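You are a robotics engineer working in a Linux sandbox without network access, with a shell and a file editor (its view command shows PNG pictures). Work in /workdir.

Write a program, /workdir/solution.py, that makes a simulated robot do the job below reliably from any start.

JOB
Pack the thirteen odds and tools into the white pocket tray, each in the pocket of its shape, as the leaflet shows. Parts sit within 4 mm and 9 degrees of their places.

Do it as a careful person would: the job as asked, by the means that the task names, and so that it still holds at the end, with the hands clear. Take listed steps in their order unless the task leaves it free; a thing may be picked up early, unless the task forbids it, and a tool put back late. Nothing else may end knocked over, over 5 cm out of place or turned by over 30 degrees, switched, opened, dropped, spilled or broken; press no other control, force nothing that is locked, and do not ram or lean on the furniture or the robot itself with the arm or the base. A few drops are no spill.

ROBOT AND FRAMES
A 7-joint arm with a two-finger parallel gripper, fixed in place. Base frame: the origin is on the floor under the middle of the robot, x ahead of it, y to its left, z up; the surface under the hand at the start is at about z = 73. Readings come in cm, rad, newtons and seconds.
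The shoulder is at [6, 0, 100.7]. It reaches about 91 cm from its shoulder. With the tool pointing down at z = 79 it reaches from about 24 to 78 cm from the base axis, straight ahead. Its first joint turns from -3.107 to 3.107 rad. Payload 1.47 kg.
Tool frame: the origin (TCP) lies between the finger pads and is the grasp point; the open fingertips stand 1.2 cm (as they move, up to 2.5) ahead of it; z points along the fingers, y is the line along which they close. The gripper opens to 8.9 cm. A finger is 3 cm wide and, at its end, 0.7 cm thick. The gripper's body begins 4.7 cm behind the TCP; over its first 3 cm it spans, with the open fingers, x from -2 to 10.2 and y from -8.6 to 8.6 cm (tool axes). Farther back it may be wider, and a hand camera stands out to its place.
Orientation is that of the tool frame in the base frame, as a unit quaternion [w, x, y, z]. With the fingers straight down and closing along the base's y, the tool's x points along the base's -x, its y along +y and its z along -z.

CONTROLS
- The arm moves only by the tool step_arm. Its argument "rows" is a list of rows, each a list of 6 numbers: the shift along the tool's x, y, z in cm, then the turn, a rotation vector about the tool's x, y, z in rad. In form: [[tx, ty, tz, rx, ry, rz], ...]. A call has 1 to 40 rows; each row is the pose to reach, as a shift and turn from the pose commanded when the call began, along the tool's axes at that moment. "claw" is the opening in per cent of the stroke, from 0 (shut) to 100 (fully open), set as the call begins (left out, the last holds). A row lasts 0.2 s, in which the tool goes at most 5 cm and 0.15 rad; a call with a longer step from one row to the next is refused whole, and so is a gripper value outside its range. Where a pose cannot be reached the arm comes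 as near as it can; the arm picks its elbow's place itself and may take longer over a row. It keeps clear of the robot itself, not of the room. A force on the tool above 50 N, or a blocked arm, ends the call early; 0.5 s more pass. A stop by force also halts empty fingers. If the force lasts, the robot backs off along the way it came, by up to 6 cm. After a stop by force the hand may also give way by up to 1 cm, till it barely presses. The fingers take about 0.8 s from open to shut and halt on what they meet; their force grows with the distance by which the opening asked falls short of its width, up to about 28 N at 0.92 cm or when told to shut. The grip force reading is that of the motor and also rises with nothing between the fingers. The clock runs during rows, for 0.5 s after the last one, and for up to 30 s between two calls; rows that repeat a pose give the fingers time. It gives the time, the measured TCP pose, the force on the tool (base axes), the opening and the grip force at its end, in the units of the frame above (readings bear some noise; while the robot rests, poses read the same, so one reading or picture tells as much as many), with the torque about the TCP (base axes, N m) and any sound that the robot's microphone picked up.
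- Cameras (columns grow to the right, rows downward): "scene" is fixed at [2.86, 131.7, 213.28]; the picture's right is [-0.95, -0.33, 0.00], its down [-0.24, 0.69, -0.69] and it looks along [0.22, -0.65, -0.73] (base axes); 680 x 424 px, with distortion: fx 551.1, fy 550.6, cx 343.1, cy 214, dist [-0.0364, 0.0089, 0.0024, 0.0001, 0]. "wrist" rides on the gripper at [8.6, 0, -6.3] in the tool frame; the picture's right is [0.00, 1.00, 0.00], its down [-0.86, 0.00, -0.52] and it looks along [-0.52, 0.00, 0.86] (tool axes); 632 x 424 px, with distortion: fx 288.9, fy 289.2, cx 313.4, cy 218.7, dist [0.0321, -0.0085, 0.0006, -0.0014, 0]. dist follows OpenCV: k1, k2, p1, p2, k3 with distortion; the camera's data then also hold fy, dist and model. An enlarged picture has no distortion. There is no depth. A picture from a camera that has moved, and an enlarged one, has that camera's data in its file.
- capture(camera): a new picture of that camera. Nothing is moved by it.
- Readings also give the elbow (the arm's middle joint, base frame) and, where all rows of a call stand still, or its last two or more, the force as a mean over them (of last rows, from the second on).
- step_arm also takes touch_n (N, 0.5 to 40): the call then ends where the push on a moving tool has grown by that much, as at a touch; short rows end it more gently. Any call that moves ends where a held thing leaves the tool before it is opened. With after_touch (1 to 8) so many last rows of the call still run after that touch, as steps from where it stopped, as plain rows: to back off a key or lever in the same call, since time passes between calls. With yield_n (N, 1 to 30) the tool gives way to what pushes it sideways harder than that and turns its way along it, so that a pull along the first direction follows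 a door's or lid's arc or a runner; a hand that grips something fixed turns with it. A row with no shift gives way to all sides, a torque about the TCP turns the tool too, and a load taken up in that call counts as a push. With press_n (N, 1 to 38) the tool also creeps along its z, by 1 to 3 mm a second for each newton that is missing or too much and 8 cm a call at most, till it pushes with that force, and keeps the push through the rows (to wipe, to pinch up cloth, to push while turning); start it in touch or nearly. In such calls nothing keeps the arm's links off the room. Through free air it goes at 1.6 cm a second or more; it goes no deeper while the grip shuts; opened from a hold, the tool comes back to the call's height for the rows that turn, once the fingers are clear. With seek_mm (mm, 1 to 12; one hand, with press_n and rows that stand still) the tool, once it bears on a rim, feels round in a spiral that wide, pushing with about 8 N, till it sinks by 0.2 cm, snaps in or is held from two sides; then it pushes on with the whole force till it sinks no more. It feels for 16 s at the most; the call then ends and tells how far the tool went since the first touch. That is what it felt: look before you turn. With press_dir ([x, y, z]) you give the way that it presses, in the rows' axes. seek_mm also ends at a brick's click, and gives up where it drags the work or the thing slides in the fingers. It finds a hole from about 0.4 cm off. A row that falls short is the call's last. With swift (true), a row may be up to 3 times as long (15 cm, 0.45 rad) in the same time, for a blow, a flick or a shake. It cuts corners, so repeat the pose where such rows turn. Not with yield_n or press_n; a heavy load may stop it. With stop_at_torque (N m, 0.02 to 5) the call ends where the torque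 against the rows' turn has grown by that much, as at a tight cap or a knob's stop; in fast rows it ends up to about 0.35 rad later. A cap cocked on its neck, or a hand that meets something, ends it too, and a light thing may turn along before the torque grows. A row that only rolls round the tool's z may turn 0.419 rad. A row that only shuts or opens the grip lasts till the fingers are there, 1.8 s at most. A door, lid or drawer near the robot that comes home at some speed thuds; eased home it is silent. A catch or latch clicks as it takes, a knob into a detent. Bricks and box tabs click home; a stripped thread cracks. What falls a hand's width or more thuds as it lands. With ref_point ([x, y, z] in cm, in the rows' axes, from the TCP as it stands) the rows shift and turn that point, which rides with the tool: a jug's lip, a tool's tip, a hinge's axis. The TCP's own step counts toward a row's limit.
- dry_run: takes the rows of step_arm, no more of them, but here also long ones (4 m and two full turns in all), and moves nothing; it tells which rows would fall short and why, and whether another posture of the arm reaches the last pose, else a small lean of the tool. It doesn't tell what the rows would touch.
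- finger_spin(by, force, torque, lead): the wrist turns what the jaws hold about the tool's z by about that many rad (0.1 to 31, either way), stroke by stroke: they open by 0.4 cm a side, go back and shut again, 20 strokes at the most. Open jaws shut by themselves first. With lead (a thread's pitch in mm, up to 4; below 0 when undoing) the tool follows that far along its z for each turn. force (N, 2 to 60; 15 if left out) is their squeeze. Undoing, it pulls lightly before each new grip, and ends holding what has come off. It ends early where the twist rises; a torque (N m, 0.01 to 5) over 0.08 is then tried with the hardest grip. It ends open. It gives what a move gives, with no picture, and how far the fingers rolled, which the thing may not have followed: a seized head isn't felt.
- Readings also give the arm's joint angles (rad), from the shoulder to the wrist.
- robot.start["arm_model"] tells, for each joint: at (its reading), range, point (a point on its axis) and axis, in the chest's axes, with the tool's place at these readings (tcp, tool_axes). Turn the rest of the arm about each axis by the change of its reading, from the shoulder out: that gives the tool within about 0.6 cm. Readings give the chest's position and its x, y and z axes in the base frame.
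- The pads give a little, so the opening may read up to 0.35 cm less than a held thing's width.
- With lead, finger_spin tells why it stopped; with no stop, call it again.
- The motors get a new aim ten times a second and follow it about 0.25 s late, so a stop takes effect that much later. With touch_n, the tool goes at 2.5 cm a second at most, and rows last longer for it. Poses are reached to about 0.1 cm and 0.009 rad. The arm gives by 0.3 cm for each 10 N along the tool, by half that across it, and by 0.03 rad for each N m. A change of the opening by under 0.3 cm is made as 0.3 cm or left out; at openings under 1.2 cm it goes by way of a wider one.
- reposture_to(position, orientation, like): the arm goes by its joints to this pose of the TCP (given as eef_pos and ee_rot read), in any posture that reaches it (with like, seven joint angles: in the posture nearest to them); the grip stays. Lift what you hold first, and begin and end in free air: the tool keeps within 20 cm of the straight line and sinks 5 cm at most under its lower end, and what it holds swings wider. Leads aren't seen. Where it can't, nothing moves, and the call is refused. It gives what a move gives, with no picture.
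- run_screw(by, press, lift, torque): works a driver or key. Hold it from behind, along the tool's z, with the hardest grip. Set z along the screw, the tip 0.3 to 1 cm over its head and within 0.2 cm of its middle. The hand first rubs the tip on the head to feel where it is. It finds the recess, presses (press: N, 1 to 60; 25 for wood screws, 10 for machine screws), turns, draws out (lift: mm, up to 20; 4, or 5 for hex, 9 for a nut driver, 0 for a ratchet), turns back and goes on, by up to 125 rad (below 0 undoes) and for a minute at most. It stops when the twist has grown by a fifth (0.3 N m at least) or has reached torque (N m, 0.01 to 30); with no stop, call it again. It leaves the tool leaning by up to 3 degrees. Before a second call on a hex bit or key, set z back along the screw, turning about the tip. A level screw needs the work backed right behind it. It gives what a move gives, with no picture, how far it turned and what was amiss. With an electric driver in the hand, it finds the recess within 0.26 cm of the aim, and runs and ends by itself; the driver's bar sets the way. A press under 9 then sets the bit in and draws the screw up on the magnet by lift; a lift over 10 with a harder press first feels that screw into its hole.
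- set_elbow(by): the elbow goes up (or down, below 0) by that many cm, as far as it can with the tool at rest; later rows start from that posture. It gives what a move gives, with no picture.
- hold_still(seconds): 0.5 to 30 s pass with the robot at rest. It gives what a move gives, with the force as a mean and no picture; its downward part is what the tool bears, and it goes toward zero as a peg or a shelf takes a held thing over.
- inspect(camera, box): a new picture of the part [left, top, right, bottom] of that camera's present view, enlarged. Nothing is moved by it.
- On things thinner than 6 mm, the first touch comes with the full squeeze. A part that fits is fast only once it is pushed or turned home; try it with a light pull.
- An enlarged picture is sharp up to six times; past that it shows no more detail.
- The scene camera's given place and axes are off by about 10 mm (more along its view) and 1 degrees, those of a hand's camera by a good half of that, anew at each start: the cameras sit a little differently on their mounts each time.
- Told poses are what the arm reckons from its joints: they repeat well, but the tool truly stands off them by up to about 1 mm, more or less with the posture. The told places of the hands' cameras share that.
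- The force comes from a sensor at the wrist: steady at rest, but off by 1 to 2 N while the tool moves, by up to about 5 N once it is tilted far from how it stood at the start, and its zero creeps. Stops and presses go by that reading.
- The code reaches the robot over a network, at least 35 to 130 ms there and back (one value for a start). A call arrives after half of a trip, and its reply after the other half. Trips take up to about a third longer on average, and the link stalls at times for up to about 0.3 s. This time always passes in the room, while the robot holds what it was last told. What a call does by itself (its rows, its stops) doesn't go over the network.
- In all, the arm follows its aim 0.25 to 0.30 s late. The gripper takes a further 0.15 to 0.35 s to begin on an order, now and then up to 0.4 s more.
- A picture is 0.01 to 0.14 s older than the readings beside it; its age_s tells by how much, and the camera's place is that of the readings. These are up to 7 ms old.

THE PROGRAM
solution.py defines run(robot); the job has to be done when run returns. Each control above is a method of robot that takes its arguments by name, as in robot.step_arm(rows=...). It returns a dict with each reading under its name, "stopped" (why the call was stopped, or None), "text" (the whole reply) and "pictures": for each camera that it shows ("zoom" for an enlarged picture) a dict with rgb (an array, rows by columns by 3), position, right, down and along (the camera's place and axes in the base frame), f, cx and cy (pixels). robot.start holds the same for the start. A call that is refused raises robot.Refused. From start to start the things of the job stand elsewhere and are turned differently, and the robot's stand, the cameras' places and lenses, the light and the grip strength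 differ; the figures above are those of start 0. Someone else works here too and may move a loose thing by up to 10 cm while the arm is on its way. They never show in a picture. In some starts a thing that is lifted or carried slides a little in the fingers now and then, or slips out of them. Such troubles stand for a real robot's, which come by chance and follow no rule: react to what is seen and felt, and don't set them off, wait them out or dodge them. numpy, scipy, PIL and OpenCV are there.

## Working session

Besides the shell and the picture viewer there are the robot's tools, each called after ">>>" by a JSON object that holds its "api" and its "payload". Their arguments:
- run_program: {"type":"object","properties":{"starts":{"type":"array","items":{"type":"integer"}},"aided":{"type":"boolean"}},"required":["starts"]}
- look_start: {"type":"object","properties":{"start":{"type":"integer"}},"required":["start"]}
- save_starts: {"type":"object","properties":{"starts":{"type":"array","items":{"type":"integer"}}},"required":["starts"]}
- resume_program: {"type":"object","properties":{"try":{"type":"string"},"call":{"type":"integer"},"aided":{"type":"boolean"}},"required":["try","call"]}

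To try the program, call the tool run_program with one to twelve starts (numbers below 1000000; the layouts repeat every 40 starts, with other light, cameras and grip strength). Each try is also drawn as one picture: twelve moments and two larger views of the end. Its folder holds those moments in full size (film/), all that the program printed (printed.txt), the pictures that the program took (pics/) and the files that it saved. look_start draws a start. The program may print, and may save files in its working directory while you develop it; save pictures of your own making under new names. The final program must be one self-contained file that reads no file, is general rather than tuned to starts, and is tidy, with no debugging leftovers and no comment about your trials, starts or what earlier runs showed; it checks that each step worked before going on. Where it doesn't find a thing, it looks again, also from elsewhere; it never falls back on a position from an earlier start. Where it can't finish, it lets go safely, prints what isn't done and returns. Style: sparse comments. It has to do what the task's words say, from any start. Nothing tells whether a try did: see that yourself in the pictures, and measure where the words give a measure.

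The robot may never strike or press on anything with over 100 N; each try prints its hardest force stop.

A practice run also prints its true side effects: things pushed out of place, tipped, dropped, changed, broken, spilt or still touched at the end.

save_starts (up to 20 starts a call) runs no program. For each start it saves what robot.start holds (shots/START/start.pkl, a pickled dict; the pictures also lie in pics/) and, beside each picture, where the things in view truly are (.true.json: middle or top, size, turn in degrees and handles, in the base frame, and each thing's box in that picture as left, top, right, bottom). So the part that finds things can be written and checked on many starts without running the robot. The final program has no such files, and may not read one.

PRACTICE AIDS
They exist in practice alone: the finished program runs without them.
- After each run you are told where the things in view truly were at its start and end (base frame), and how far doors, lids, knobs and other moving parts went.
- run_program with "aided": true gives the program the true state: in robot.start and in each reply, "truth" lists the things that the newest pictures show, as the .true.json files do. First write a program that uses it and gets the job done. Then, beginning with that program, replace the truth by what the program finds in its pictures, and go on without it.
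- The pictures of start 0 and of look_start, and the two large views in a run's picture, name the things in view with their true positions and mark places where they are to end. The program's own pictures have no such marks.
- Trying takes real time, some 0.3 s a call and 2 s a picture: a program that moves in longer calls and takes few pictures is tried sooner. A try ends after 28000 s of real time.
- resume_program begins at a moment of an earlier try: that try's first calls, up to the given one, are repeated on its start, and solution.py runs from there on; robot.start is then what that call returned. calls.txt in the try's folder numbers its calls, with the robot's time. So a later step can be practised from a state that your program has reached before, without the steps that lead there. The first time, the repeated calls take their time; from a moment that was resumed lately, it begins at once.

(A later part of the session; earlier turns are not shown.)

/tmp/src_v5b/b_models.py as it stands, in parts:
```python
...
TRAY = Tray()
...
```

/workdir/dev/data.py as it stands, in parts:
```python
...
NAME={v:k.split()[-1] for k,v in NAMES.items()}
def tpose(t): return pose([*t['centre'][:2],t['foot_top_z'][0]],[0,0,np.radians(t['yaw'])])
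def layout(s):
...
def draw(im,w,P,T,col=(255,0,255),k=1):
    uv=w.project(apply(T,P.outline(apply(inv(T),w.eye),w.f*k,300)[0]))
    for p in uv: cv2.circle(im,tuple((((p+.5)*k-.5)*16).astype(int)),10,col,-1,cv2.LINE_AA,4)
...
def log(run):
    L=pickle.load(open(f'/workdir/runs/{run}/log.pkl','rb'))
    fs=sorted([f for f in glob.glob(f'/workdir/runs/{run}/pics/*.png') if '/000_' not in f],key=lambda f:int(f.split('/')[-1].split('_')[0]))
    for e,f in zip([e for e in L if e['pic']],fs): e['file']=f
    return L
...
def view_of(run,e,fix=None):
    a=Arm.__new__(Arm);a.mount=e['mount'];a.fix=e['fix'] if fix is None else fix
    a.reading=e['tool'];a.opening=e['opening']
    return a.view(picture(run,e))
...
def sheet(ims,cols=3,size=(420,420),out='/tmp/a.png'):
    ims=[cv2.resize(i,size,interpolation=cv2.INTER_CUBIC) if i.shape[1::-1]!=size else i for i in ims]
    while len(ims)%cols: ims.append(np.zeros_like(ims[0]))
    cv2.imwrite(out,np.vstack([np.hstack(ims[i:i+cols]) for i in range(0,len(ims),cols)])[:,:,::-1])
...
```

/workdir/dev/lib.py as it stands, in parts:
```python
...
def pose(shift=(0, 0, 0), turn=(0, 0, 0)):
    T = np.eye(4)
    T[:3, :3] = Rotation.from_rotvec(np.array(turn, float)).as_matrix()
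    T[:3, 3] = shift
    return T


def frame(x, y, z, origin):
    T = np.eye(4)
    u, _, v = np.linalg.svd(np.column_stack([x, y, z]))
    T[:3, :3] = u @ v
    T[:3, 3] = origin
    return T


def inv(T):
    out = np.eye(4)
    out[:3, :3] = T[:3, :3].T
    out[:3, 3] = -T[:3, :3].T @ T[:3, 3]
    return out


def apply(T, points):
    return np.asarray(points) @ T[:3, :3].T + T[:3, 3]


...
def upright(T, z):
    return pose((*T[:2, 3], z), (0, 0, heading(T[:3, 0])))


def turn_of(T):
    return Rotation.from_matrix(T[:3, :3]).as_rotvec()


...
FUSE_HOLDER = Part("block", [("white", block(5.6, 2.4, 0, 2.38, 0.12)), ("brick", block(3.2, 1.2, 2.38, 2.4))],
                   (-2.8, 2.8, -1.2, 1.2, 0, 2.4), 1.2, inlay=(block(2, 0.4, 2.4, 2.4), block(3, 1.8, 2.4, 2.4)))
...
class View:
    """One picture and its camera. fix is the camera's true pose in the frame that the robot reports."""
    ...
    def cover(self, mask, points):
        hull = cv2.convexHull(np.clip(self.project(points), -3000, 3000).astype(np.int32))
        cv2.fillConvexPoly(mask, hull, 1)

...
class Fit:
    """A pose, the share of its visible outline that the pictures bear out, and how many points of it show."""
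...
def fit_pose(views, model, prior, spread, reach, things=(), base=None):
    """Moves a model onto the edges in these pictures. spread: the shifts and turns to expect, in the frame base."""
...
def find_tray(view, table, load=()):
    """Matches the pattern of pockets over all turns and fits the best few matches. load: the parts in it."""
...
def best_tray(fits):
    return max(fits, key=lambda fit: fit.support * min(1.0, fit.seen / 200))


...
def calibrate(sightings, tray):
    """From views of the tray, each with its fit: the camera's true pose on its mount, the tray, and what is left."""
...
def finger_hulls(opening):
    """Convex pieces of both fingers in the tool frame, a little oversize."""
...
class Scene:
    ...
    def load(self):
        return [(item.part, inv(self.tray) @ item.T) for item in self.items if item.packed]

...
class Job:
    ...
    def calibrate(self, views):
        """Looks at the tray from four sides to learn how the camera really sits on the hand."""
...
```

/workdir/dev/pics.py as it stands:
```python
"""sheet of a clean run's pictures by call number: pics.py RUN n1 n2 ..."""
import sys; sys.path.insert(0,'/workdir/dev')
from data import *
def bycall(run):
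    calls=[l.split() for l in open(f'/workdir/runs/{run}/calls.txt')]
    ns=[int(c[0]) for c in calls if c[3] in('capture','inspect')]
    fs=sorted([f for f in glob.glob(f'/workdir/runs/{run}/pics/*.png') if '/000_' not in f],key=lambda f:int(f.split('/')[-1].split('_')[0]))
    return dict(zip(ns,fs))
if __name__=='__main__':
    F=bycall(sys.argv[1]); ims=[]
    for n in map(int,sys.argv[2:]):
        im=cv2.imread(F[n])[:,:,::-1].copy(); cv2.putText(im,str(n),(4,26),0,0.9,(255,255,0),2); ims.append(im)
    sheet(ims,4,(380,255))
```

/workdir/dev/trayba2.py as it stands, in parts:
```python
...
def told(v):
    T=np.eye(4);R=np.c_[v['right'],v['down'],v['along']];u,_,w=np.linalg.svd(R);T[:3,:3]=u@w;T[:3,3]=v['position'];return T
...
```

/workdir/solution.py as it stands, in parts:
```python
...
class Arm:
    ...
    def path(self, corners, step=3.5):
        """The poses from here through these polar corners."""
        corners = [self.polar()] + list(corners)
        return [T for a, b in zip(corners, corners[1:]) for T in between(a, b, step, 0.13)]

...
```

>>> {"api": "run_program", "payload": {"starts": [130,132,134,141,143,150], "aided": true}}

```text
start 130: the program ran to its end; ended at 744 s after 594 calls; force stops 0; side effects: none; picture: runs/038_start130/film.png
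truly, at the start (base frame, cm): white pocket tray middle [34.3, 37.3, 74.1], turned 43.0 degrees; green screwdriver middle [15.0, 55.5, 74.2], turned 162.0 degrees; short red brush middle [57.8, 7.0, 73.9], turned -173.0 degrees; blue marker middle [23.9, 66.9, 74.0], turned 72.0 degrees; porcelain fuse holder middle [47.0, 10.0, 74.2], turned 41.0 degrees; orange timer middle [72.2, 21.7, 74.5], turned 177.0 degrees; round black buzzer middle [46.2, 23.0, 74.0], turned -122.0 degrees; white phone charger middle [7.6, 48.7, 74.4], turned -101.0 degrees; yellow transformer middle [38.7, 16.9, 74.8], turned -73.0 degrees; dark red scent bottle middle [55.2, 30.6, 76.4], turned -57.0 degrees; teal block battery middle [32.1, 57.9, 75.4], turned 177.0 degrees; tall blue capacitor middle [45.4, 58.8, 75.1], turned 83.0 degrees; tall blue capacitor middle [58.5, 22.9, 75.1], turned -58.0 degrees; round silver motor middle [26.9, 55.7, 75.6], turned -105.0 degrees; brass thumb nut middle [-11.0, 68.2, 73.7], turned -45.0 degrees; radio front shell middle [7.4, 81.0, 75.2], turned -45.0 degrees
truly, at the end (base frame, cm): white pocket tray middle [34.4, 37.3, 74.1], turned 43.0 degrees; green screwdriver middle [35.5, 27.1, 75.1], turned 42.0 degrees; short red brush middle [42.3, 39.2, 75.3], turned 43.0 degrees; blue marker middle [31.8, 29.2, 75.3], turned 43.0 degrees; porcelain fuse holder middle [46.9, 37.6, 75.2], turned 43.0 degrees; orange timer middle [25.6, 30.9, 75.6], turned -168.0 degrees; round black buzzer middle [31.1, 35.7, 75.2], turned 68.0 degrees; white phone charger middle [36.5, 40.9, 75.4], turned 43.0 degrees; yellow transformer middle [41.8, 45.8, 75.7], turned -137.0 degrees; dark red scent bottle middle [21.3, 35.1, 77.0], turned -137.0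 degrees; teal block battery middle [25.6, 39.2, 76.0], turned 133.0 degrees; tall blue capacitor middle [29.3, 42.8, 75.7], turned 43.0 degrees; tall blue capacitor middle [33.3, 46.2, 75.7], turned -137.0 degrees; round silver motor middle [37.6, 50.3, 76.2], turned -107.0 degrees; leaflet middle [58.1, 68.1, 86.3], turned -43.0 degrees
cpu 64 calls 594

start 132: the program ran to its end; ended at 754 s after 577 calls; force stops 0; side effects: none; picture: runs/038_start132/film.png
truly, at the start (base frame, cm): white pocket tray middle [40.8, 25.7, 74.1], turned 42.0 degrees; green screwdriver middle [24.3, 59.9, 74.2], turned 48.0 degrees; short red brush middle [76.2, 19.4, 73.9], turned -69.0 degrees; blue marker middle [28.5, 55.5, 74.0], turned -122.0 degrees; porcelain fuse holder middle [59.3, -2.1, 74.2], turned -14.0 degrees; orange timer middle [51.4, 3.0, 74.5], turned 17.0 degrees; round black buzzer middle [65.6, 24.7, 74.0], turned 128.0 degrees; white phone charger middle [54.7, 43.5, 74.4], turned -179.0 degrees; yellow transformer middle [64.6, 15.9, 74.8], turned 75.0 degrees; dark red scent bottle middle [36.3, 51.0, 76.4], turned 80.0 degrees; teal block battery middle [28.6, 37.4, 75.4], turned 72.0 degrees; tall blue capacitor middle [20.1, 45.9, 75.1], turned 159.0 degrees; tall blue capacitor middle [57.5, 37.0, 75.1], turned 79.0 degrees; round silver motor middle [21.2, 35.3, 75.6], turned -47.0 degrees; leaflet middle [69.5, 50.3, 86.3], turned -48.0 degrees
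truly, at the end (base frame, cm): white pocket tray middle [40.8, 25.7, 74.1], turned 42.0 degrees; green screwdriver middle [41.8, 15.6, 75.1], turned 42.0 degrees; short red brush middle [48.7, 27.6, 75.3], turned 42.0 degrees; blue marker middle [37.9, 17.7, 75.3], turned 43.0 degrees; porcelain fuse holder middle [53.3, 26.3, 75.2], turned 42.0 degrees; orange timer middle [32.1, 19.3, 75.6], turned 12.0 degrees; round black buzzer middle [37.5, 24.3, 75.2], turned 40.0 degrees; white phone charger middle [42.9, 29.4, 75.4], turned 43.0 degrees; yellow transformer middle [48.2, 34.2, 75.7], turned 42.0 degrees; dark red scent bottle middle [27.8, 23.8, 77.0], turned 42.0 degrees; teal block battery middle [32.0, 27.7, 76.0], turned 133.0 degrees; tall blue capacitor middle [39.5, 34.7, 75.7], turned -137.0 degrees; tall blue capacitor middle [35.7, 31.2, 75.7], turned 42.0 degrees; round silver motor middle [44.1, 38.8, 76.2], turned -49.0 degrees; leaflet middle [69.5, 50.3, 86.3], turned -48.0 degrees
cpu 73 calls 577

start 134: the program ran to its end; ended at 743 s after 577 calls; force stops 0; side effects: none; picture: runs/038_start134/film.png
truly, at the start (base frame, cm): white pocket tray middle [50.2, 32.3, 74.1], turned -55.0 degrees; green screwdriver middle [13.8, 49.3, 74.2], turned -161.0 degrees; short red brush middle [80.8, 13.2, 73.9], turned -139.0 degrees; blue marker middle [37.4, 53.8, 74.0], turned 86.0 degrees; porcelain fuse holder middle [53.9, 4.1, 74.2], turned 179.0 degrees; orange timer middle [62.8, -4.2, 74.5], turned -65.0 degrees; round black buzzer middle [70.0, 15.2, 74.0], turned 28.0 degrees; white phone charger middle [33.4, 64.4, 74.4], turned 109.0 degrees; yellow transformer middle [64.6, 6.9, 74.8], turned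 19.0 degrees; dark red scent bottle middle [25.6, 40.4, 76.4], turned -68.0 degrees; teal block battery middle [19.6, 44.1, 75.4], turned 132.0 degrees; tall blue capacitor middle [17.4, 39.6, 75.1], turned 21.0 degrees; tall blue capacitor middle [39.2, 14.2, 75.1], turned 114.0 degrees; round silver motor middle [32.1, 23.0, 75.6], turned -116.0 degrees; leaflet middle [66.7, 57.4, 86.3], turned -35.0 degrees
truly, at the end (base frame, cm): white pocket tray middle [50.2, 32.3, 74.1], turned -55.0 degrees; green screwdriver middle [40.0, 32.6, 75.1], turned -55.0 degrees; short red brush middle [50.9, 24.4, 75.3], turned -55.0 degrees; blue marker middle [42.7, 36.1, 75.3], turned -55.0 degrees; porcelain fuse holder middle [49.0, 19.9, 75.2], turned -55.0 degrees; orange timer middle [45.0, 42.0, 75.6], turned 13.0 degrees; round black buzzer middle [49.3, 35.9, 75.2], turned 34.0 degrees; white phone charger middle [53.6, 29.9, 75.4], turned -55.0 degrees; yellow transformer middle [57.7, 23.9, 75.7], turned 125.0 degrees; dark red scent bottle middle [49.9, 45.7, 77.0], turned -55.0 degrees; teal block battery middle [53.4, 40.8, 76.0], turned 35.0 degrees; tall blue capacitor middle [56.4, 36.7, 75.7], turned 125.0 degrees; tall blue capacitor middle [59.3, 32.5, 75.7], turned 125.0 degrees; round silver motor middle [62.8, 27.4, 76.2], turned -111.0 degrees; leaflet middle [66.7, 57.4, 86.3], turned -35.0 degrees
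cpu 67 calls 577

start 141: the program ran to its end; ended at 785 s after 590 calls; force stops 0; side effects: none; picture: runs/038_start141/film.png
truly, at the start (base frame, cm): white pocket tray middle [39.9, 38.4, 74.1], turned -41.0 degrees; green screwdriver middle [20.3, 68.9, 74.2], turned -143.0 degrees; short red brush middle [61.4, 16.2, 73.9], turned -24.0 degrees; blue marker middle [36.3, 64.9, 74.0], turned -50.0 degrees; porcelain fuse holder middle [30.3, 23.3, 74.2], turned -66.0 degrees; orange timer middle [65.2, 30.5, 74.5], turned -26.0 degrees; round black buzzer middle [53.2, 49.0, 74.0], turned -177.0 degrees; white phone charger middle [3.2, 52.7, 74.4], turned -126.0 degrees; yellow transformer middle [51.1, 16.2, 74.8], turned -71.0 degrees; dark red scent bottle middle [36.1, 74.8, 76.4], turned 49.0 degrees; teal block battery middle [12.9, 60.0, 75.4], turned 62.0 degrees; tall blue capacitor middle [21.5, 33.0, 75.1], turned -34.0 degrees; tall blue capacitor middle [59.1, 41.6, 75.1], turned 167.0 degrees; round silver motor middle [16.0, 39.9, 75.6], turned 110.0 degrees; stub aerial middle [-0.4, 66.1, 76.5], turned -45.0 degrees
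truly, at the end (base frame, cm): white pocket tray middle [39.9, 38.4, 74.1], turned -41.0 degrees; green screwdriver middle [29.9, 36.1, 75.1], turned -41.0 degrees; short red brush middle [42.6, 30.8, 75.3], turned -41.0 degrees; blue marker middle [31.7, 40.5, 75.3], turned -41.0 degrees; porcelain fuse holder middle [41.8, 26.0, 75.2], turned -42.0 degrees; orange timer middle [32.6, 46.4, 75.6], turned -11.0 degrees; round black buzzer middle [38.2, 41.7, 75.2], turned -166.0 degrees; white phone charger middle [43.8, 36.7, 75.4], turned -41.0 degrees; yellow transformer middle [49.2, 31.9, 75.7], turned -41.0 degrees; dark red scent bottle middle [36.5, 51.2, 77.0], turned 139.0 degrees; teal block battery middle [40.9, 47.4, 76.0], turned 49.0 degrees; tall blue capacitor middle [48.7, 40.7, 75.7], turned -40.0 degrees; tall blue capacitor middle [44.7, 44.0, 75.7], turned -41.0 degrees; round silver motor middle [53.3, 36.7, 76.2], turned 114.0 degrees; leaflet middle [62.5, 63.7, 86.3], turned -51.0 degrees
cpu 74 calls 590

start 143: the program did not end by itself; ended at 41465 s after 26199 calls; force stops 0; side effects: none; picture: runs/038_start143/film.png
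truly, at the start (base frame, cm): white pocket tray middle [52.8, 26.0, 74.1], turned -44.0 degrees; green screwdriver middle [30.3, 37.3, 74.2], turned 49.0 degrees; short red brush middle [79.5, 16.9, 73.9], turned 112.0 degrees; blue marker middle [42.2, 51.8, 74.0], turned 24.0 degrees; porcelain fuse holder middle [74.3, 4.8, 74.2], turned 35.0 degrees; orange timer middle [64.2, 1.6, 74.5], turned 84.0 degrees; round black buzzer middle [65.3, -11.8, 74.0], turned -166.0 degrees; white phone charger middle [16.9, 44.2, 74.4], turned 5.0 degrees; yellow transformer middle [70.1, 13.7, 74.8], turned 108.0 degrees; dark red scent bottle middle [62.9, 37.5, 76.4], turned 115.0 degrees; teal block battery middle [44.6, 8.8, 75.4], turned -144.0 degrees; tall blue capacitor middle [19.9, 35.1, 75.1], turned 5.0 degrees; tall blue capacitor middle [73.8, -3.8, 75.1], turned -109.0 degrees; round silver motor middle [31.5, 21.9, 75.6], turned -150.0 degrees; stub aerial middle [13.8, 52.0, 76.5], turned -45.0 degrees; brass thumb nut middle [3.2, 54.1, 73.7], turned -45.0 degrees
truly, at the end (base frame, cm): white pocket tray middle [52.8, 26.1, 74.1], turned -44.0 degrees; green screwdriver middle [29.5, 38.4, 74.2], turned 29.0 degrees; short red brush middle [80.4, 27.0, 73.9], turned -147.0 degrees; blue marker middle [41.7, 52.9, 74.0], turned 25.0 degrees; porcelain fuse holder middle [74.3, 4.8, 74.2], turned 35.0 degrees; orange timer middle [66.7, 7.6, 74.5], turned 73.0 degrees; round black buzzer middle [62.2, 10.5, 74.0], turned 174.0 degrees; white phone charger middle [24.0, 44.3, 74.4], turned -26.0 degrees; yellow transformer middle [69.7, 14.7, 74.8], turned 110.0 degrees; dark red scent bottle middle [62.5, 38.6, 76.4], turned 116.0 degrees; teal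 block battery middle [44.6, 8.8, 75.4], turned -144.0 degrees; tall blue capacitor middle [39.9, 42.8, 74.3], turned 56.0 degrees; tall blue capacitor middle [62.2, 28.9, 77.3], turned -48.0 degrees; round silver motor middle [66.0, 22.5, 76.8], turned -152.0 degrees; leaflet middle [75.3, 51.0, 86.3], turned -55.0 degrees

start 150: the program ran to its end; ended at 3908 s after 2493 calls; force stops 0; side effects: none; picture: runs/038_start150/film.png
truly, at the start (base frame, cm): white pocket tray middle [48.1, 25.1, 74.1], turned -43.0 degrees; green screwdriver middle [34.5, 53.3, 74.2], turned 52.0 degrees; short red brush middle [77.2, 20.8, 73.9], turned 179.0 degrees; blue marker middle [30.6, 16.2, 74.0], turned -29.0 degrees; porcelain fuse holder middle [71.3, -3.2, 74.2], turned 130.0 degrees; orange timer middle [66.4, 14.4, 74.5], turned 28.0 degrees; round black buzzer middle [40.2, 9.4, 74.0], turned -76.0 degrees; white phone charger middle [14.3, 47.8, 74.4], turned -13.0 degrees; yellow transformer middle [66.9, 28.2, 74.8], turned 50.0 degrees; dark red scent bottle middle [40.7, 46.3, 76.4], turned -167.0 degrees; teal block battery middle [27.6, 39.2, 75.4], turned -148.0 degrees; tall blue capacitor middle [63.5, 33.1, 75.1], turned -178.0 degrees; tall blue capacitor middle [72.0, 11.3, 75.1], turned -135.0 degrees; round silver motor middle [17.3, 38.0, 75.6], turned -59.0 degrees
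truly, at the end (base frame, cm): white pocket tray middle [48.1, 25.1, 74.1], turned -43.0 degrees; green screwdriver middle [38.0, 23.3, 75.1], turned -44.0 degrees; short red brush middle [50.5, 17.3, 75.3], turned -43.0 degrees; blue marker middle [39.9, 27.1, 75.3], turned -43.0 degrees; porcelain fuse holder middle [75.4, -1.3, 74.2], turned 147.0 degrees; orange timer middle [41.1, 33.4, 75.6], turned -17.0 degrees; round black buzzer middle [46.5, 28.5, 75.2], turned -136.0 degrees; white phone charger middle [51.9, 23.2, 75.4], turned -43.0 degrees; yellow transformer middle [57.1, 18.2, 75.7], turned 136.0 degrees; dark red scent bottle middle [45.3, 38.1, 77.0], turned 137.0 degrees; teal block battery middle [49.5, 34.0, 76.0], turned 47.0 degrees; tall blue capacitor middle [56.9, 27.0, 75.7], turned 136.0 degrees; tall blue capacitor middle [53.2, 30.4, 75.7], turned 142.0 degrees; round silver motor middle [61.3, 22.8, 76.2], turned -57.0 degrees; leaflet middle [65.4, 51.4, 86.3], turned -45.0 degrees
Not done: fuse holder
cpu 1196 calls 2493
```

```bash
cd /workdir; ls runs/038_start143 | head; ls runs/038_start143/pics | wc -l; du -sh runs/038_start143; df -h /workdir | tail -1; head -60 runs/038_start143/trace.txt | cut -c1-170; head -c 600 runs/038_start143/printed.txt; head -70 runs/038_start143/calls.txt | awk '{printf "%s:%s:%s ",$1,$2,$4}'
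```

```text
calls.txt
film
film.png
pics
printed.txt
solution.py
14956
2.7G	runs/038_start143
/dev/vda        252G  9.9G   72G  13% /
1:1.9:step_arm 2:7.3:step_arm 3:8.2:set_elbow 4:8.3:capture 5:10.3:step_arm 6:10.4:capture 7:12.8:step_arm 8:12.9:capture 9:15.6:step_arm 10:15.6:capture 11:18.5:step_arm 12:18.6:capture 13:21.4:step_arm 14:21.5:capture 15:24.1:step_arm 16:24.2:capture 17:26.6:step_arm 18:26.7:capture 19:31.7:step_arm 20:31.8:capture 21:34.6:step_arm 22:34.7:capture 23:39.4:step_arm 24:39.4:capture 25:42.3:step_arm 26:42.4:capture 27:47.9:step_arm 28:48.0:capture 29:53.1:step_arm 30:53.2:capture 31:56.0:step_arm 32:56.1:capture 33:60.7:step_arm 34:60.8:capture 35:63.6:step_arm 36:63.8:capture 37:68.7:step_arm 38:68.8:capture 39:73.9:step_arm 40:74.0:capture 41:76.8:step_arm 42:76.9:capture 43:81.7:step_arm 44:81.8:capture 45:84.7:step_arm 46:84.8:capture 47:89.6:step_arm 48:89.7:capture 49:115.6:dry_run 50:118.0:step_arm 51:118.1:capture 52:119.8:step_arm 53:119.9:capture 54:121.6:step_arm 55:121.6:capture 56:123.3:step_arm 57:123.4:capture 58:125.3:set_elbow 59:125.4:dry_run 60:125.5:dry_run 61:130.1:step_arm 62:130.2:capture 63:131.9:step_arm 64:132.0:capture 65:132.9:step_arm 66:135.1:step_arm 67:137.0:step_arm 68:137.0:capture 69:137.2:dry_run 70:142.0:step_arm head: cannot open 'runs/038_start143/trace.txt' for reading: No such file or directory
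```

```bash
cd /workdir && grep -n -A75 "DROP fuse" runs/038_start150/trace.txt | cut -c1-170
```

```text
70:157 DROP fuse holder [60.3 -0.  78.3]
71-157 slipped fuse holder
72-163 found fuse holder 0.84 [65.5 -0.3 74.2] [ 0. -0. -1.]
73-164 move fuse holder False 5.7 (0, 0) [ 0.01 58.47 75.82 -0.62 -0.82 -0.65] [ 0.05 59.2  77.05  0.54  0.02 -1.54]
74-167 sight fuse holder (0.61, 0.76, 1.0, array([-0.06, -0.04,  0.01]))
75-168 ends [(-0.99, 0.0), (0.01, 0.05), (0.99, 0.0), (-0.01, 0.05)]
76-169 move fuse holder False 16.6 (0, -0.22) [ 0.02 60.22 75.99 -0.73  0.35 -2.32] [ 0.05 58.66 75.86  0.76 -0.22 -1.85]
77-172 sight fuse holder (0.72, 0.9, 1.0, array([0.05, 0.05, 0.05]))
78-174 sight fuse holder (0.28, 0.35, 1.0, array([-0.05,  0.37, -0.  ]))
79-175 short  [ 0.12  0.17 -0.05] [ 0.03 -0.01 -0.03]
80-176 down False [-0.38 -0.07  2.21]
81-179 move fuse holder False 11.4 (0, 0) [ 0.02 60.73 75.91 -0.38  0.39  0.76] [ 0.09 57.55 75.74 -0.32 -0.98 -0.32]
82-182 sight fuse holder (0.04, 0.05, 1.0, array([-0.59, -0.07,  0.  ]))
83-186 found fuse holder 0.83 [75.4 -1.3 74.2] [-0.  0. -1.]
84-187 move fuse holder False 6.0 (0, 0) [-0.   67.72 76.14 -0.42 -0.66 -0.57] [ 0.04 59.21 77.69  0.79  0.03 -1.54]
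85-190 sight fuse holder (0.5, 0.63, 1.0, array([-0.04, -0.05,  0.  ]))
86-191 ends [(-1.0, 0.0), (0.01, 0.06), (1.0, 0.0), (-0.01, 0.05)]
87-192 move fuse holder False 3.2 (0, 0) [-0.02 69.14 76.06 -0.13 -0.22 -0.56] [ 0.08 58.95 76.04  0.   -0.25  0.  ]
88-195 sight fuse holder (0.59, 0.74, 1.0, array([ 0.04,  0.05, -0.  ]))
89-197 sight fuse holder (0.2, 0.24, 1.0, array([-0.03, -0.03,  0.01]))
90-201 found fuse holder 0.77 [75.4 -1.3 74.1] [-0.  0. -1.]
91-202 move fuse holder False 6.0 (0, 0) [-0.   67.72 76.11 -0.41 -0.66 -0.57] [ 0.04 59.21 77.69  0.79  0.03 -1.54]
92-205 sight fuse holder (0.48, 0.6, 1.0, array([-0.05, -0.05,  0.01]))
93-206 ends [(-1.0, 0.0), (0.01, 0.04), (1.0, 0.0), (-0.01, 0.05)]
94-207 move fuse holder False 3.3 (0, 0) [-0.02 68.89 76.14 -0.12 -0.22 -0.56] [ 0.08 58.66 76.14  0.   -0.25  0.  ]
95-210 sight fuse holder (0.59, 0.73, 1.0, array([ 0.03,  0.02, -0.01]))
96-212 sight fuse holder (0.25, 0.32, 1.0, array([-0.01, -0.02,  0.02]))
97-234 found fuse holder 0.46 [29.6  6.1 74.1] [-0.  0. -1.]
98-235 move fuse holder False 8.4 (0, 0) [ 0.27 25.57 76.18 -0.14  0.52  0.26] [ 0.13 56.31 76.96 -1.03  0.04 -1.61]
99-238 sight fuse holder (0.0, 0.03, 1.0, array([ 0.06, -0.31,  0.  ]))
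100-260 found fuse holder 0.58 [51.2 23.2 78.1] [-1.  -0.  -0.1]
101-261 move fuse holder False 6.9 (0, 0) [ 0.46 48.96 79.26  0.3  -0.73 -2.81] [ 0.12 55.35 75.92 -0.69 -0.57 -0.88]
102-267 sight fuse holder (0.25, 0.36, 0.57, array([ 0.33, -7.  , -2.71]))
103-270 repostured [ 0.64 -0.26 -0.02  1.99 -0.    1.41  0.  ] 
104-277 found fuse holder 0.47 [46.8 28.5 77.9] [-1.   0.1 -0.1]
105-278 move fuse holder False 7.2 (0, 0) [ 0.57 48.67 78.57  0.85 -0.58  1.07] [ 0.1  55.52 76.11  0.12 -0.6  -2.95]
106-284 sight fuse holder (0.32, 0.37, 1.0, array([ 0.94, -1.42, -1.28]))
107-287 repostured [ 0.52 -0.27 -0.02  2.   -0.    1.41  0.01] 
108-327 found fuse holder 0.47 [49.5  9.1 76.3] [-0. -0.  1.]
109-328 move fuse holder True 3.1 (0, 0) [ 0.21 44.45 78.78 -0.01 -0.    0.61] [ 0.28 45.23 77.59 -0.02  0.04  0.53]
110-334 sight fuse holder (0.27, 0.37, 1.0, array([ 1.91,  4.29, -0.18]))
111-377 found fuse holder 0.48 [33.1  0.9 75.7] [-1.  0. -0.]
112-378 dry 6, 37, 38, 39, 40 (row 13: joint 4 at its end (1 is at the shoulder); short by 0.3 cm and 0.035 rad; another posture of the arm reaches the last pose)
113-379 dry  0.3 cm and 0.035 rad; no clear posture reaches the last pose from here; it does with the tool turned by [-0.087, 0.244, 0.0] rad about the base axes)
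114-379 beyond pick [ 0.01 25.33 76.89  0.25 -0.75 -2.82]
115-380 dry , 22, 23, 24, 25, 26, 27 (row 16: the arm would meet the robot's body; short by 0.5 cm and 0.07 rad; another posture of the arm reaches the last pose)
116-381 dry , 23, 24, 25, 26, 27, 28 (row 21: the arm would meet the robot's body; short by 0.5 cm and 0.07 rad; another posture of the arm reaches the last pose)
117-381 beyond pick [ 0.01 25.6  76.44  0.17 -0.51 -2.82]
118-382 move fuse holder False 2.8 (0, 0) [ 0.03 27.11 76.44 -0.   -0.    0.3 ] [ 1.1  53.89 76.44  0.    0.   -1.05]
119-385 sight fuse holder (0.17, 0.33, 1.0, array([ 1.38, -1.92, -0.01]))
120-428 found fuse holder 0.77 [75.4 -1.3 74.2] [ 0. -0. -1.]
121-429 move fuse holder False 6.0 (0, 0) [-0.   67.76 76.13 -0.42 -0.66 -0.57] [ 0.04 59.21 77.69  0.79  0.03 -1.54]
122-432 sight fuse holder (0.43, 0.54, 1.0, array([-0.07,  0.03,  0.  ]))
123-433 ends [(-1.0, 0.0), (0.01, 0.01), (1.0, 0.0), (-0.01, 0.04)]
124-434 move fuse holder False 3.2 (0, 0) [-0.02 69.15 76.06 -0.13 -0.21 -0.56] [ 0.08 58.94 76.04  0.   -0.25  0.  ]
125-437 sight fuse holder (0.58, 0.73, 1.0, array([0.02, 0.  , 0.01]))
126-439 sight fuse holder (0.23, 0.28, 1.0, array([-0.01, -0.01, -0.  ]))
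127-482 found fuse holder 0.44 [14.8 69.1 74.1] [-0. -0. -1.]
128-483 move fuse holder False 8.0 (0, 0) [ 1.42 68.49 75.87  0.84 -0.6   0.94] [ 1.17 49.25 77.66  0.54  0.02 -1.53]
129-486 sight fuse holder (0.03, 0.37, 1.0, array([ 0.01,  0.23, -0.02]))
130-514 found fuse holder 0.46 [ 3.8 31.4 75.7] [-1. -0. -0.]
131-515 dry  35, 36, 37, 38, 39, 40 (row 14: the arm would meet the robot's body; short by 1.6 cm and 0.192 rad; another posture of the arm reaches the last pose)
132-516 dry row 24, 25 (row 24: the arm would meet the robot's body; short by 3.5 cm and 0.0 rad; another posture of the arm reaches the last pose)
133-516 beyond pick [ 1.67 29.85 76.89 -0.4  -0.68  2.61]
134-517 dry , 10, 11, 12, 13, 14, 15 (row 6: the arm would meet the robot's body; short by 2.2 cm and 0.087 rad; another posture of the arm reaches the last pose)
135-518 dry  2.2 cm and 0.087 rad; no clear posture reaches the last pose from here; it does with the tool turned by [-0.244, 0.105, 0.0] rad about the base axes)
136-518 beyond pick [ 1.67 29.78 76.33 -0.52 -0.89 -0.53]
137-519 move fuse holder False 9.0 (0, 0) [ 1.67 30.1  76.44 -0.27 -0.47  2.62] [ 1.11 54.1  75.72 -0.99  0.3  -1.87]
138-522 sight fuse holder (0.0, 0.03, 1.0, array([-0.25, -0.72, -0.01]))
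139-550 found fuse holder 0.49 [ 0.2 31.5 75.7] [ 1.  0. -0.]
140-551 dry 8, 9, 10, 11, 12, 13, 14 (row 6: the arm would meet the robot's body; short by 3.3 cm and 0.087 rad; another posture of the arm reaches the last pose)
141-552 dry 3.3 cm and 0.087 rad; no clear posture reaches the last pose from here; it does with the tool turned by [0.052, 0.175, 0.192] rad about the base axes)
142-552 beyond pick [ 1.78 30.38 76.22 -0.4  -0.67 -0.54]
143-553 dry row 18, 19, 20, 21, 22 (row 18: the arm would meet the robot's body; short by 1.2 cm and 0.14 rad; another posture of the arm reaches the last pose)
144-554 dry 2 cm and 0.14 rad; no clear posture reaches the last pose from here; it does with the tool turned by [-0.227, -0.087, -0.087] rad about the base axes)
145-554 beyond pick [ 1.78 30.63 76.44 -0.28 -0.46  2.61]
```

```bash
cd /workdir && cp dev/sol_035.py solution.py && mkdir -p /tmp/p143 && python - <<'E'
import sys,os,shutil; sys.path.insert(0,'/workdir/dev')
from pics import *
F=bycall('038_start143')
for n,f in F.items():
    if n>400:
        os.remove(f); 
        if os.path.exists(f[:-4]+'.json'): os.remove(f[:-4]+'.json')
ims=[]
for k in [4,6,8,12,20,22,24,26,28,30,32,34,38,40,62,64,68,71,73,75]:
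    if k in F:
        im=cv2.imread(F[k])[:,:,::-1].copy(); cv2.putText(im,f'#{k}',(4,36),0,1.2,(255,255,0),2); ims.append(im)
sheet(ims,4,(420,282))
E
ls runs/038_start143/pics | head -8
```

```text
000_scene.json
000_scene.png
000_wrist.json
000_wrist.png
005_wrist.json
005_wrist.png
007_wrist.json
007_wrist.png
```

View /tmp/a.png

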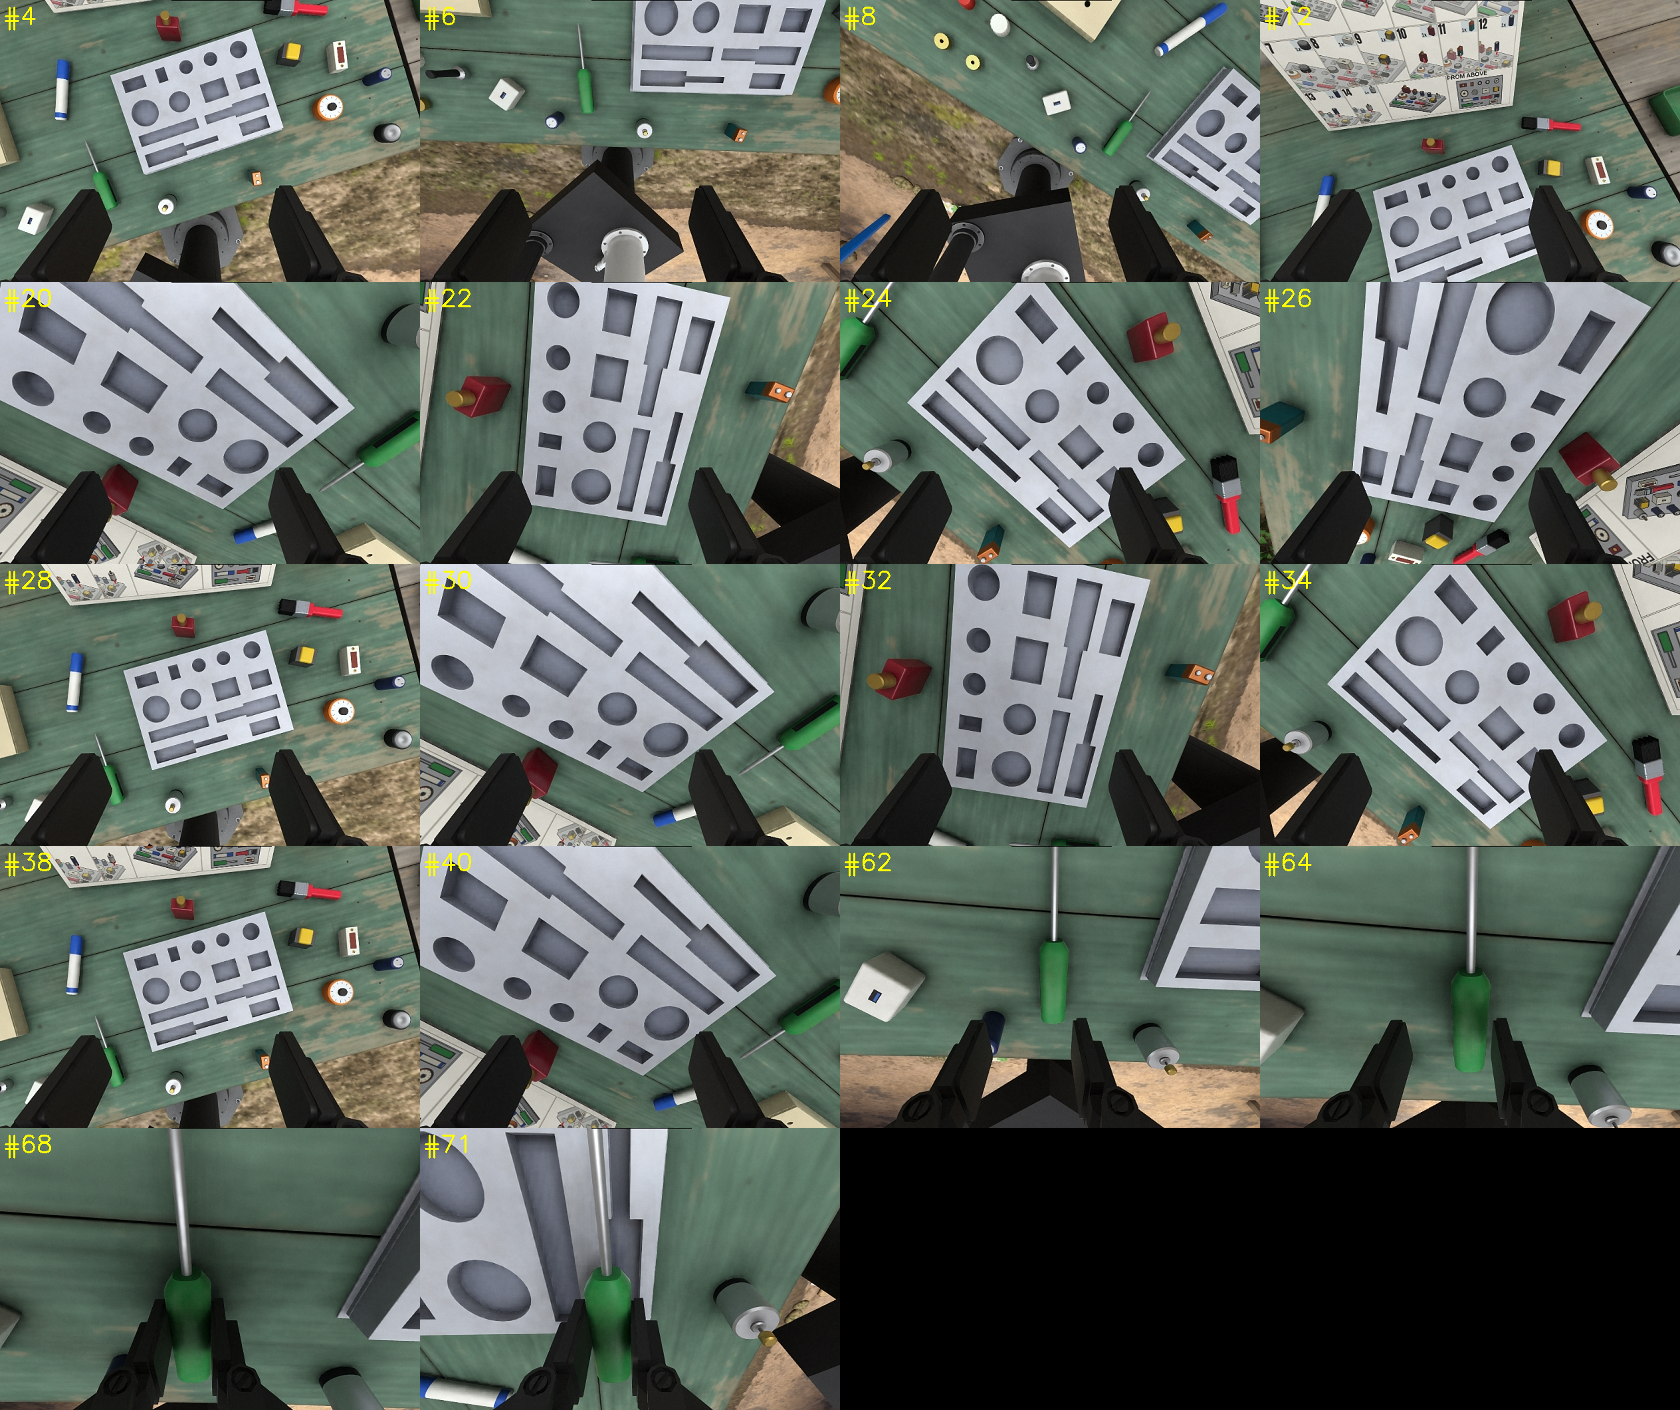

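```bash
cd /workdir && cat > dev/t_143.py <<'E'
import sys; sys.path.insert(0,'/workdir/dev')
from pics import *
F=bycall('038_start143')
def V(n,fix=None):
    p=json.load(open(F[n][:-4]+'.json')); p['rgb']=cv2.imread(F[n])[:,:,::-1]
    v=View(p,fix)
    tool=v.told@inv(frame((0,1,0),(-0.856,0,-0.517),(-0.517,0,0.856),(8.6,0,-6.3)))
    for h in finger_hulls(8.9): v.cover(v.blind,apply(tool,h))
    return v
if __name__=='__main__':
  views=[V(n) for n in range(4,19,2)]; close=[V(n) for n in (20,22,24,26)]
  fit=best_tray(find_tray(v,73) for v in views[::4]); print(fit.support,fit.T[:3,3])
  tray=upright(fit.T,73); true=pose((52.8,26,73),(0,0,np.radians(-44)))
  S=[]
  for v in views+close:
    fit=Fit(tray); s=''
    for reach in (1.2,0.2):
        fit=fit_pose([v],TRAY,fit.T,(2,2,2,.03,.03,.05),reach); s+=f' {fit.support:.2f}/{fit.seen}'
    f2=find_tray(v,73)
    print(s,(fit.T-true)[:3,3].round(2),turn_of(fit.T@inv(true)).round(3),'| find',round(f2.support,2),(f2.T-true)[:3,3].round(2))
    if fit.support>.6 and fit.seen>180: S.append((v,fit.T))
  fix,T,left=calibrate(S,tray); print(fix[:3,3],turn_of(fix),T[:3,3],left)
E
python dev/t_143.py; sed -n '/^class Tray/,/^LEAFLET/p' src/b_models.py
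```

```text
0.9498057935168743 [52.441 27.471 73.383]
 0.95/717 0.95/717 [-0.36  1.47  0.38] [ 0.009 -0.     0.012] | find 0.95 [-0.36  1.47  0.38]
 0.96/483 0.96/483 [-0.72  1.64  0.06] [0.014 0.008 0.009] | find 0.96 [-0.72  1.63  0.06]
 0.98/456 0.98/456 [-1.14  1.32 -0.4 ] [0.009 0.012 0.009] | find 0.98 [-1.14  1.31 -0.4 ]
 0.89/419 0.89/419 [-0.48  1.25  0.18] [0.008 0.002 0.013] | find 0.9 [-0.48  1.25  0.17]
 0.95/624 0.95/624 [-0.24  1.08  0.35] [ 0.003 -0.001  0.014] | find 0.95 [-0.24  1.08  0.35]
 0.89/292 0.89/292 [-0.08  0.99  0.41] [ 0.004 -0.007  0.013] | find 0.89 [-0.08  0.98  0.42]
 0.99/324 0.99/324 [0.47 1.17 0.59] [ 0.008 -0.008  0.009] | find 0.99 [0.47 1.16 0.6 ]
 0.99/446 0.99/446 [0.08 1.61 0.47] [ 0.014 -0.002  0.008] | find 0.99 [0.08 1.6  0.48]
 0.33/646 0.32/647 [-0.52  0.98  0.15] [-0.011 -0.01   0.007] | find 0.96 [ 1.17 -0.63  0.18]
 0.97/663 0.97/663 [1.01 0.77 0.27] [ 0.003 -0.009  0.01 ] | find 0.97 [1.01 0.77 0.27]
 0.97/694 0.97/694 [-1.27  0.36  0.2 ] [0.005 0.014 0.01 ] | find 0.97 [-1.27  0.36  0.2 ]
 0.13/637 0.14/637 [0.41 0.58 0.12] [-0.017  0.021 -0.004] | find 0.97 [-0.96 -0.93  0.11]
[1.026 0.226 0.396] [-0.006  0.008  0.016] [52.764 25.962 72.915] [0.022 0.091 0.089 0.037 0.068 0.019 0.091 0.062 0.085 0.067]
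class Tray:
    """The edges of the tray's top face; its frame lies on the table, x along the rows."""

    middle, axis = np.array([0, 0, TRAY_TOP]), np.zeros(3)
    rings = [rectangle(0, 0, 30, 21)[::-1],
             stepped(-8.2, -13.625, -5.375, 1.625, 2.65, 1.05), rectangle(9.5, -8.2, 5.85, 2.65),
             rectangle(-7.5, -4, 12.25, 2.25), stepped(-4, 0.375, 6.475, 13.625, 1.85, 2.85),
             circle(-10.8, 1.2, 5.45), circle(-3.5, 1.2, 4.25), rectangle(4, 1.2, 5.05, 3.85),
             rectangle(11.2, 1.2, 4.25, 3.25), rectangle(-11, 7.4, 4.45, 2.45), rectangle(-5.2, 7.4, 1.95, 2.85),
             circle(0, 7.4, 2.75), circle(5.2, 7.4, 2.75), circle(11.2, 7.4, 3.45)]

    def __init__(self):
        points, across = [], []
        for k, ring in enumerate(self.rings):
            for a, b in zip(ring, np.roll(ring, -1, 0)):
                length = np.linalg.norm(b - a)
                count = 1 if len(ring) > 8 else int(length / (0.4 if k else 0.9))
                for t in (np.arange(count) + 1) / (count + 1):
                    points.append([*(a + t * (b - a)), TRAY_TOP])
                    across.append([(b - a)[1] / length, (a - b)[0] / length, 0])
        self.points, self.across = np.array(points), np.array(across)

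    def outline(self, *_):
        return self.points, self.across, None

    def rims(self, T):
        return [apply(T, np.column_stack([ring, np.full(len(ring), TRAY_TOP)])) for ring in self.rings]


TRAY = Tray()
TRAY_BULK = Shape([("white", box(-15.4, 15.4, -10.9, 10.9, 0, TRAY_TOP))])

# The leaflet and its stand; the frame lies in the middle of the sheet's foot, x toward its back.
LEAFLET = Shape([("white", np.array([(x, y, z) for x, z in ((0, 0), (13.4, 26.5), (19.3, 0)) for y in (-21, 21)]))])
```

```bash
cd /workdir && python - <<'E'
import sys; sys.path.insert(0,'/workdir/dev')
from data import *
run='038_start150'
L=log(run); ims=[]
for n in (163,167,168,172,174,182,190,191,195,197,210,212):
    e=[e for e in L if e['n']==n][0]
    if 'tool' not in e: print(n,'no pic'); continue
    v=view_of(run,e); im=v.rgb.copy()
    th=[(t['centre'],t['tilt'],t['yaw'],t['foot_top_z']) for t in e['out'].get('truth') or () if 'fuse' in t['name']]
    st=[s for s in e.get('steps',()) if s[0]=='refresh']
    if st:
        T=st[0][2]['items']['fuse holder'][0]; draw(im,v,FUSE_HOLDER,T); print(n,th,apply(T,FUSE_HOLDER.middle),T[2,:3].round(2))
    else: print(n,th)
    cv2.putText(im,f'#{n}',(4,36),0,1.2,(255,255,0),2); ims.append(im)
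sheet(ims,3,(560,376))
E
```

```text
163 [([65.5, -0.2, 74.2], 90, 143.0, [73.0, 75.4])]
167 [([65.5, -0.2, 74.2], 90, 143.0, [73.0, 75.4])] [65.521 -0.251 74.162] [ 0. -0. -1.]
168 [([65.5, -0.2, 74.2], 90, 143.0, [73.0, 75.4])]
172 [([65.5, -0.2, 74.2], 90, 143.0, [73.0, 75.4])] [65.451 -0.294 74.155] [ 0.  1. -0.]
174 [([71.3, -0.8, 74.2], 90, 147.0, [73.0, 75.4])] [65.502 -0.247 74.206] [-0.01  1.   -0.  ]
182 [([75.4, -1.3, 74.2], 90, 147.0, [73.0, 75.4])] [65.587  0.003 74.204] [-0.01  1.    0.  ]
190 [([75.4, -1.3, 74.2], 90, 147.0, [73.0, 75.4])] [75.369 -1.269 74.16 ] [-0.    0.01 -1.  ]
191 [([75.4, -1.3, 74.2], 90, 147.0, [73.0, 75.4])]
195 [([75.4, -1.3, 74.2], 90, 147.0, [73.0, 75.4])] [75.323 -1.33  74.158] [-0.    1.    0.01]
197 [([75.4, -1.3, 74.2], 90, 147.0, [73.0, 75.4])] [75.365 -1.276 74.153] [-0.  1.  0.]
210 [([75.4, -1.3, 74.2], 90, 147.0, [73.0, 75.4])] [75.32  -1.297 74.145] [-0.    1.    0.01]
212 [([75.4, -1.3, 74.2], 90, 147.0, [73.0, 75.4])] [75.352 -1.276 74.132] [-0.    1.    0.01]
```

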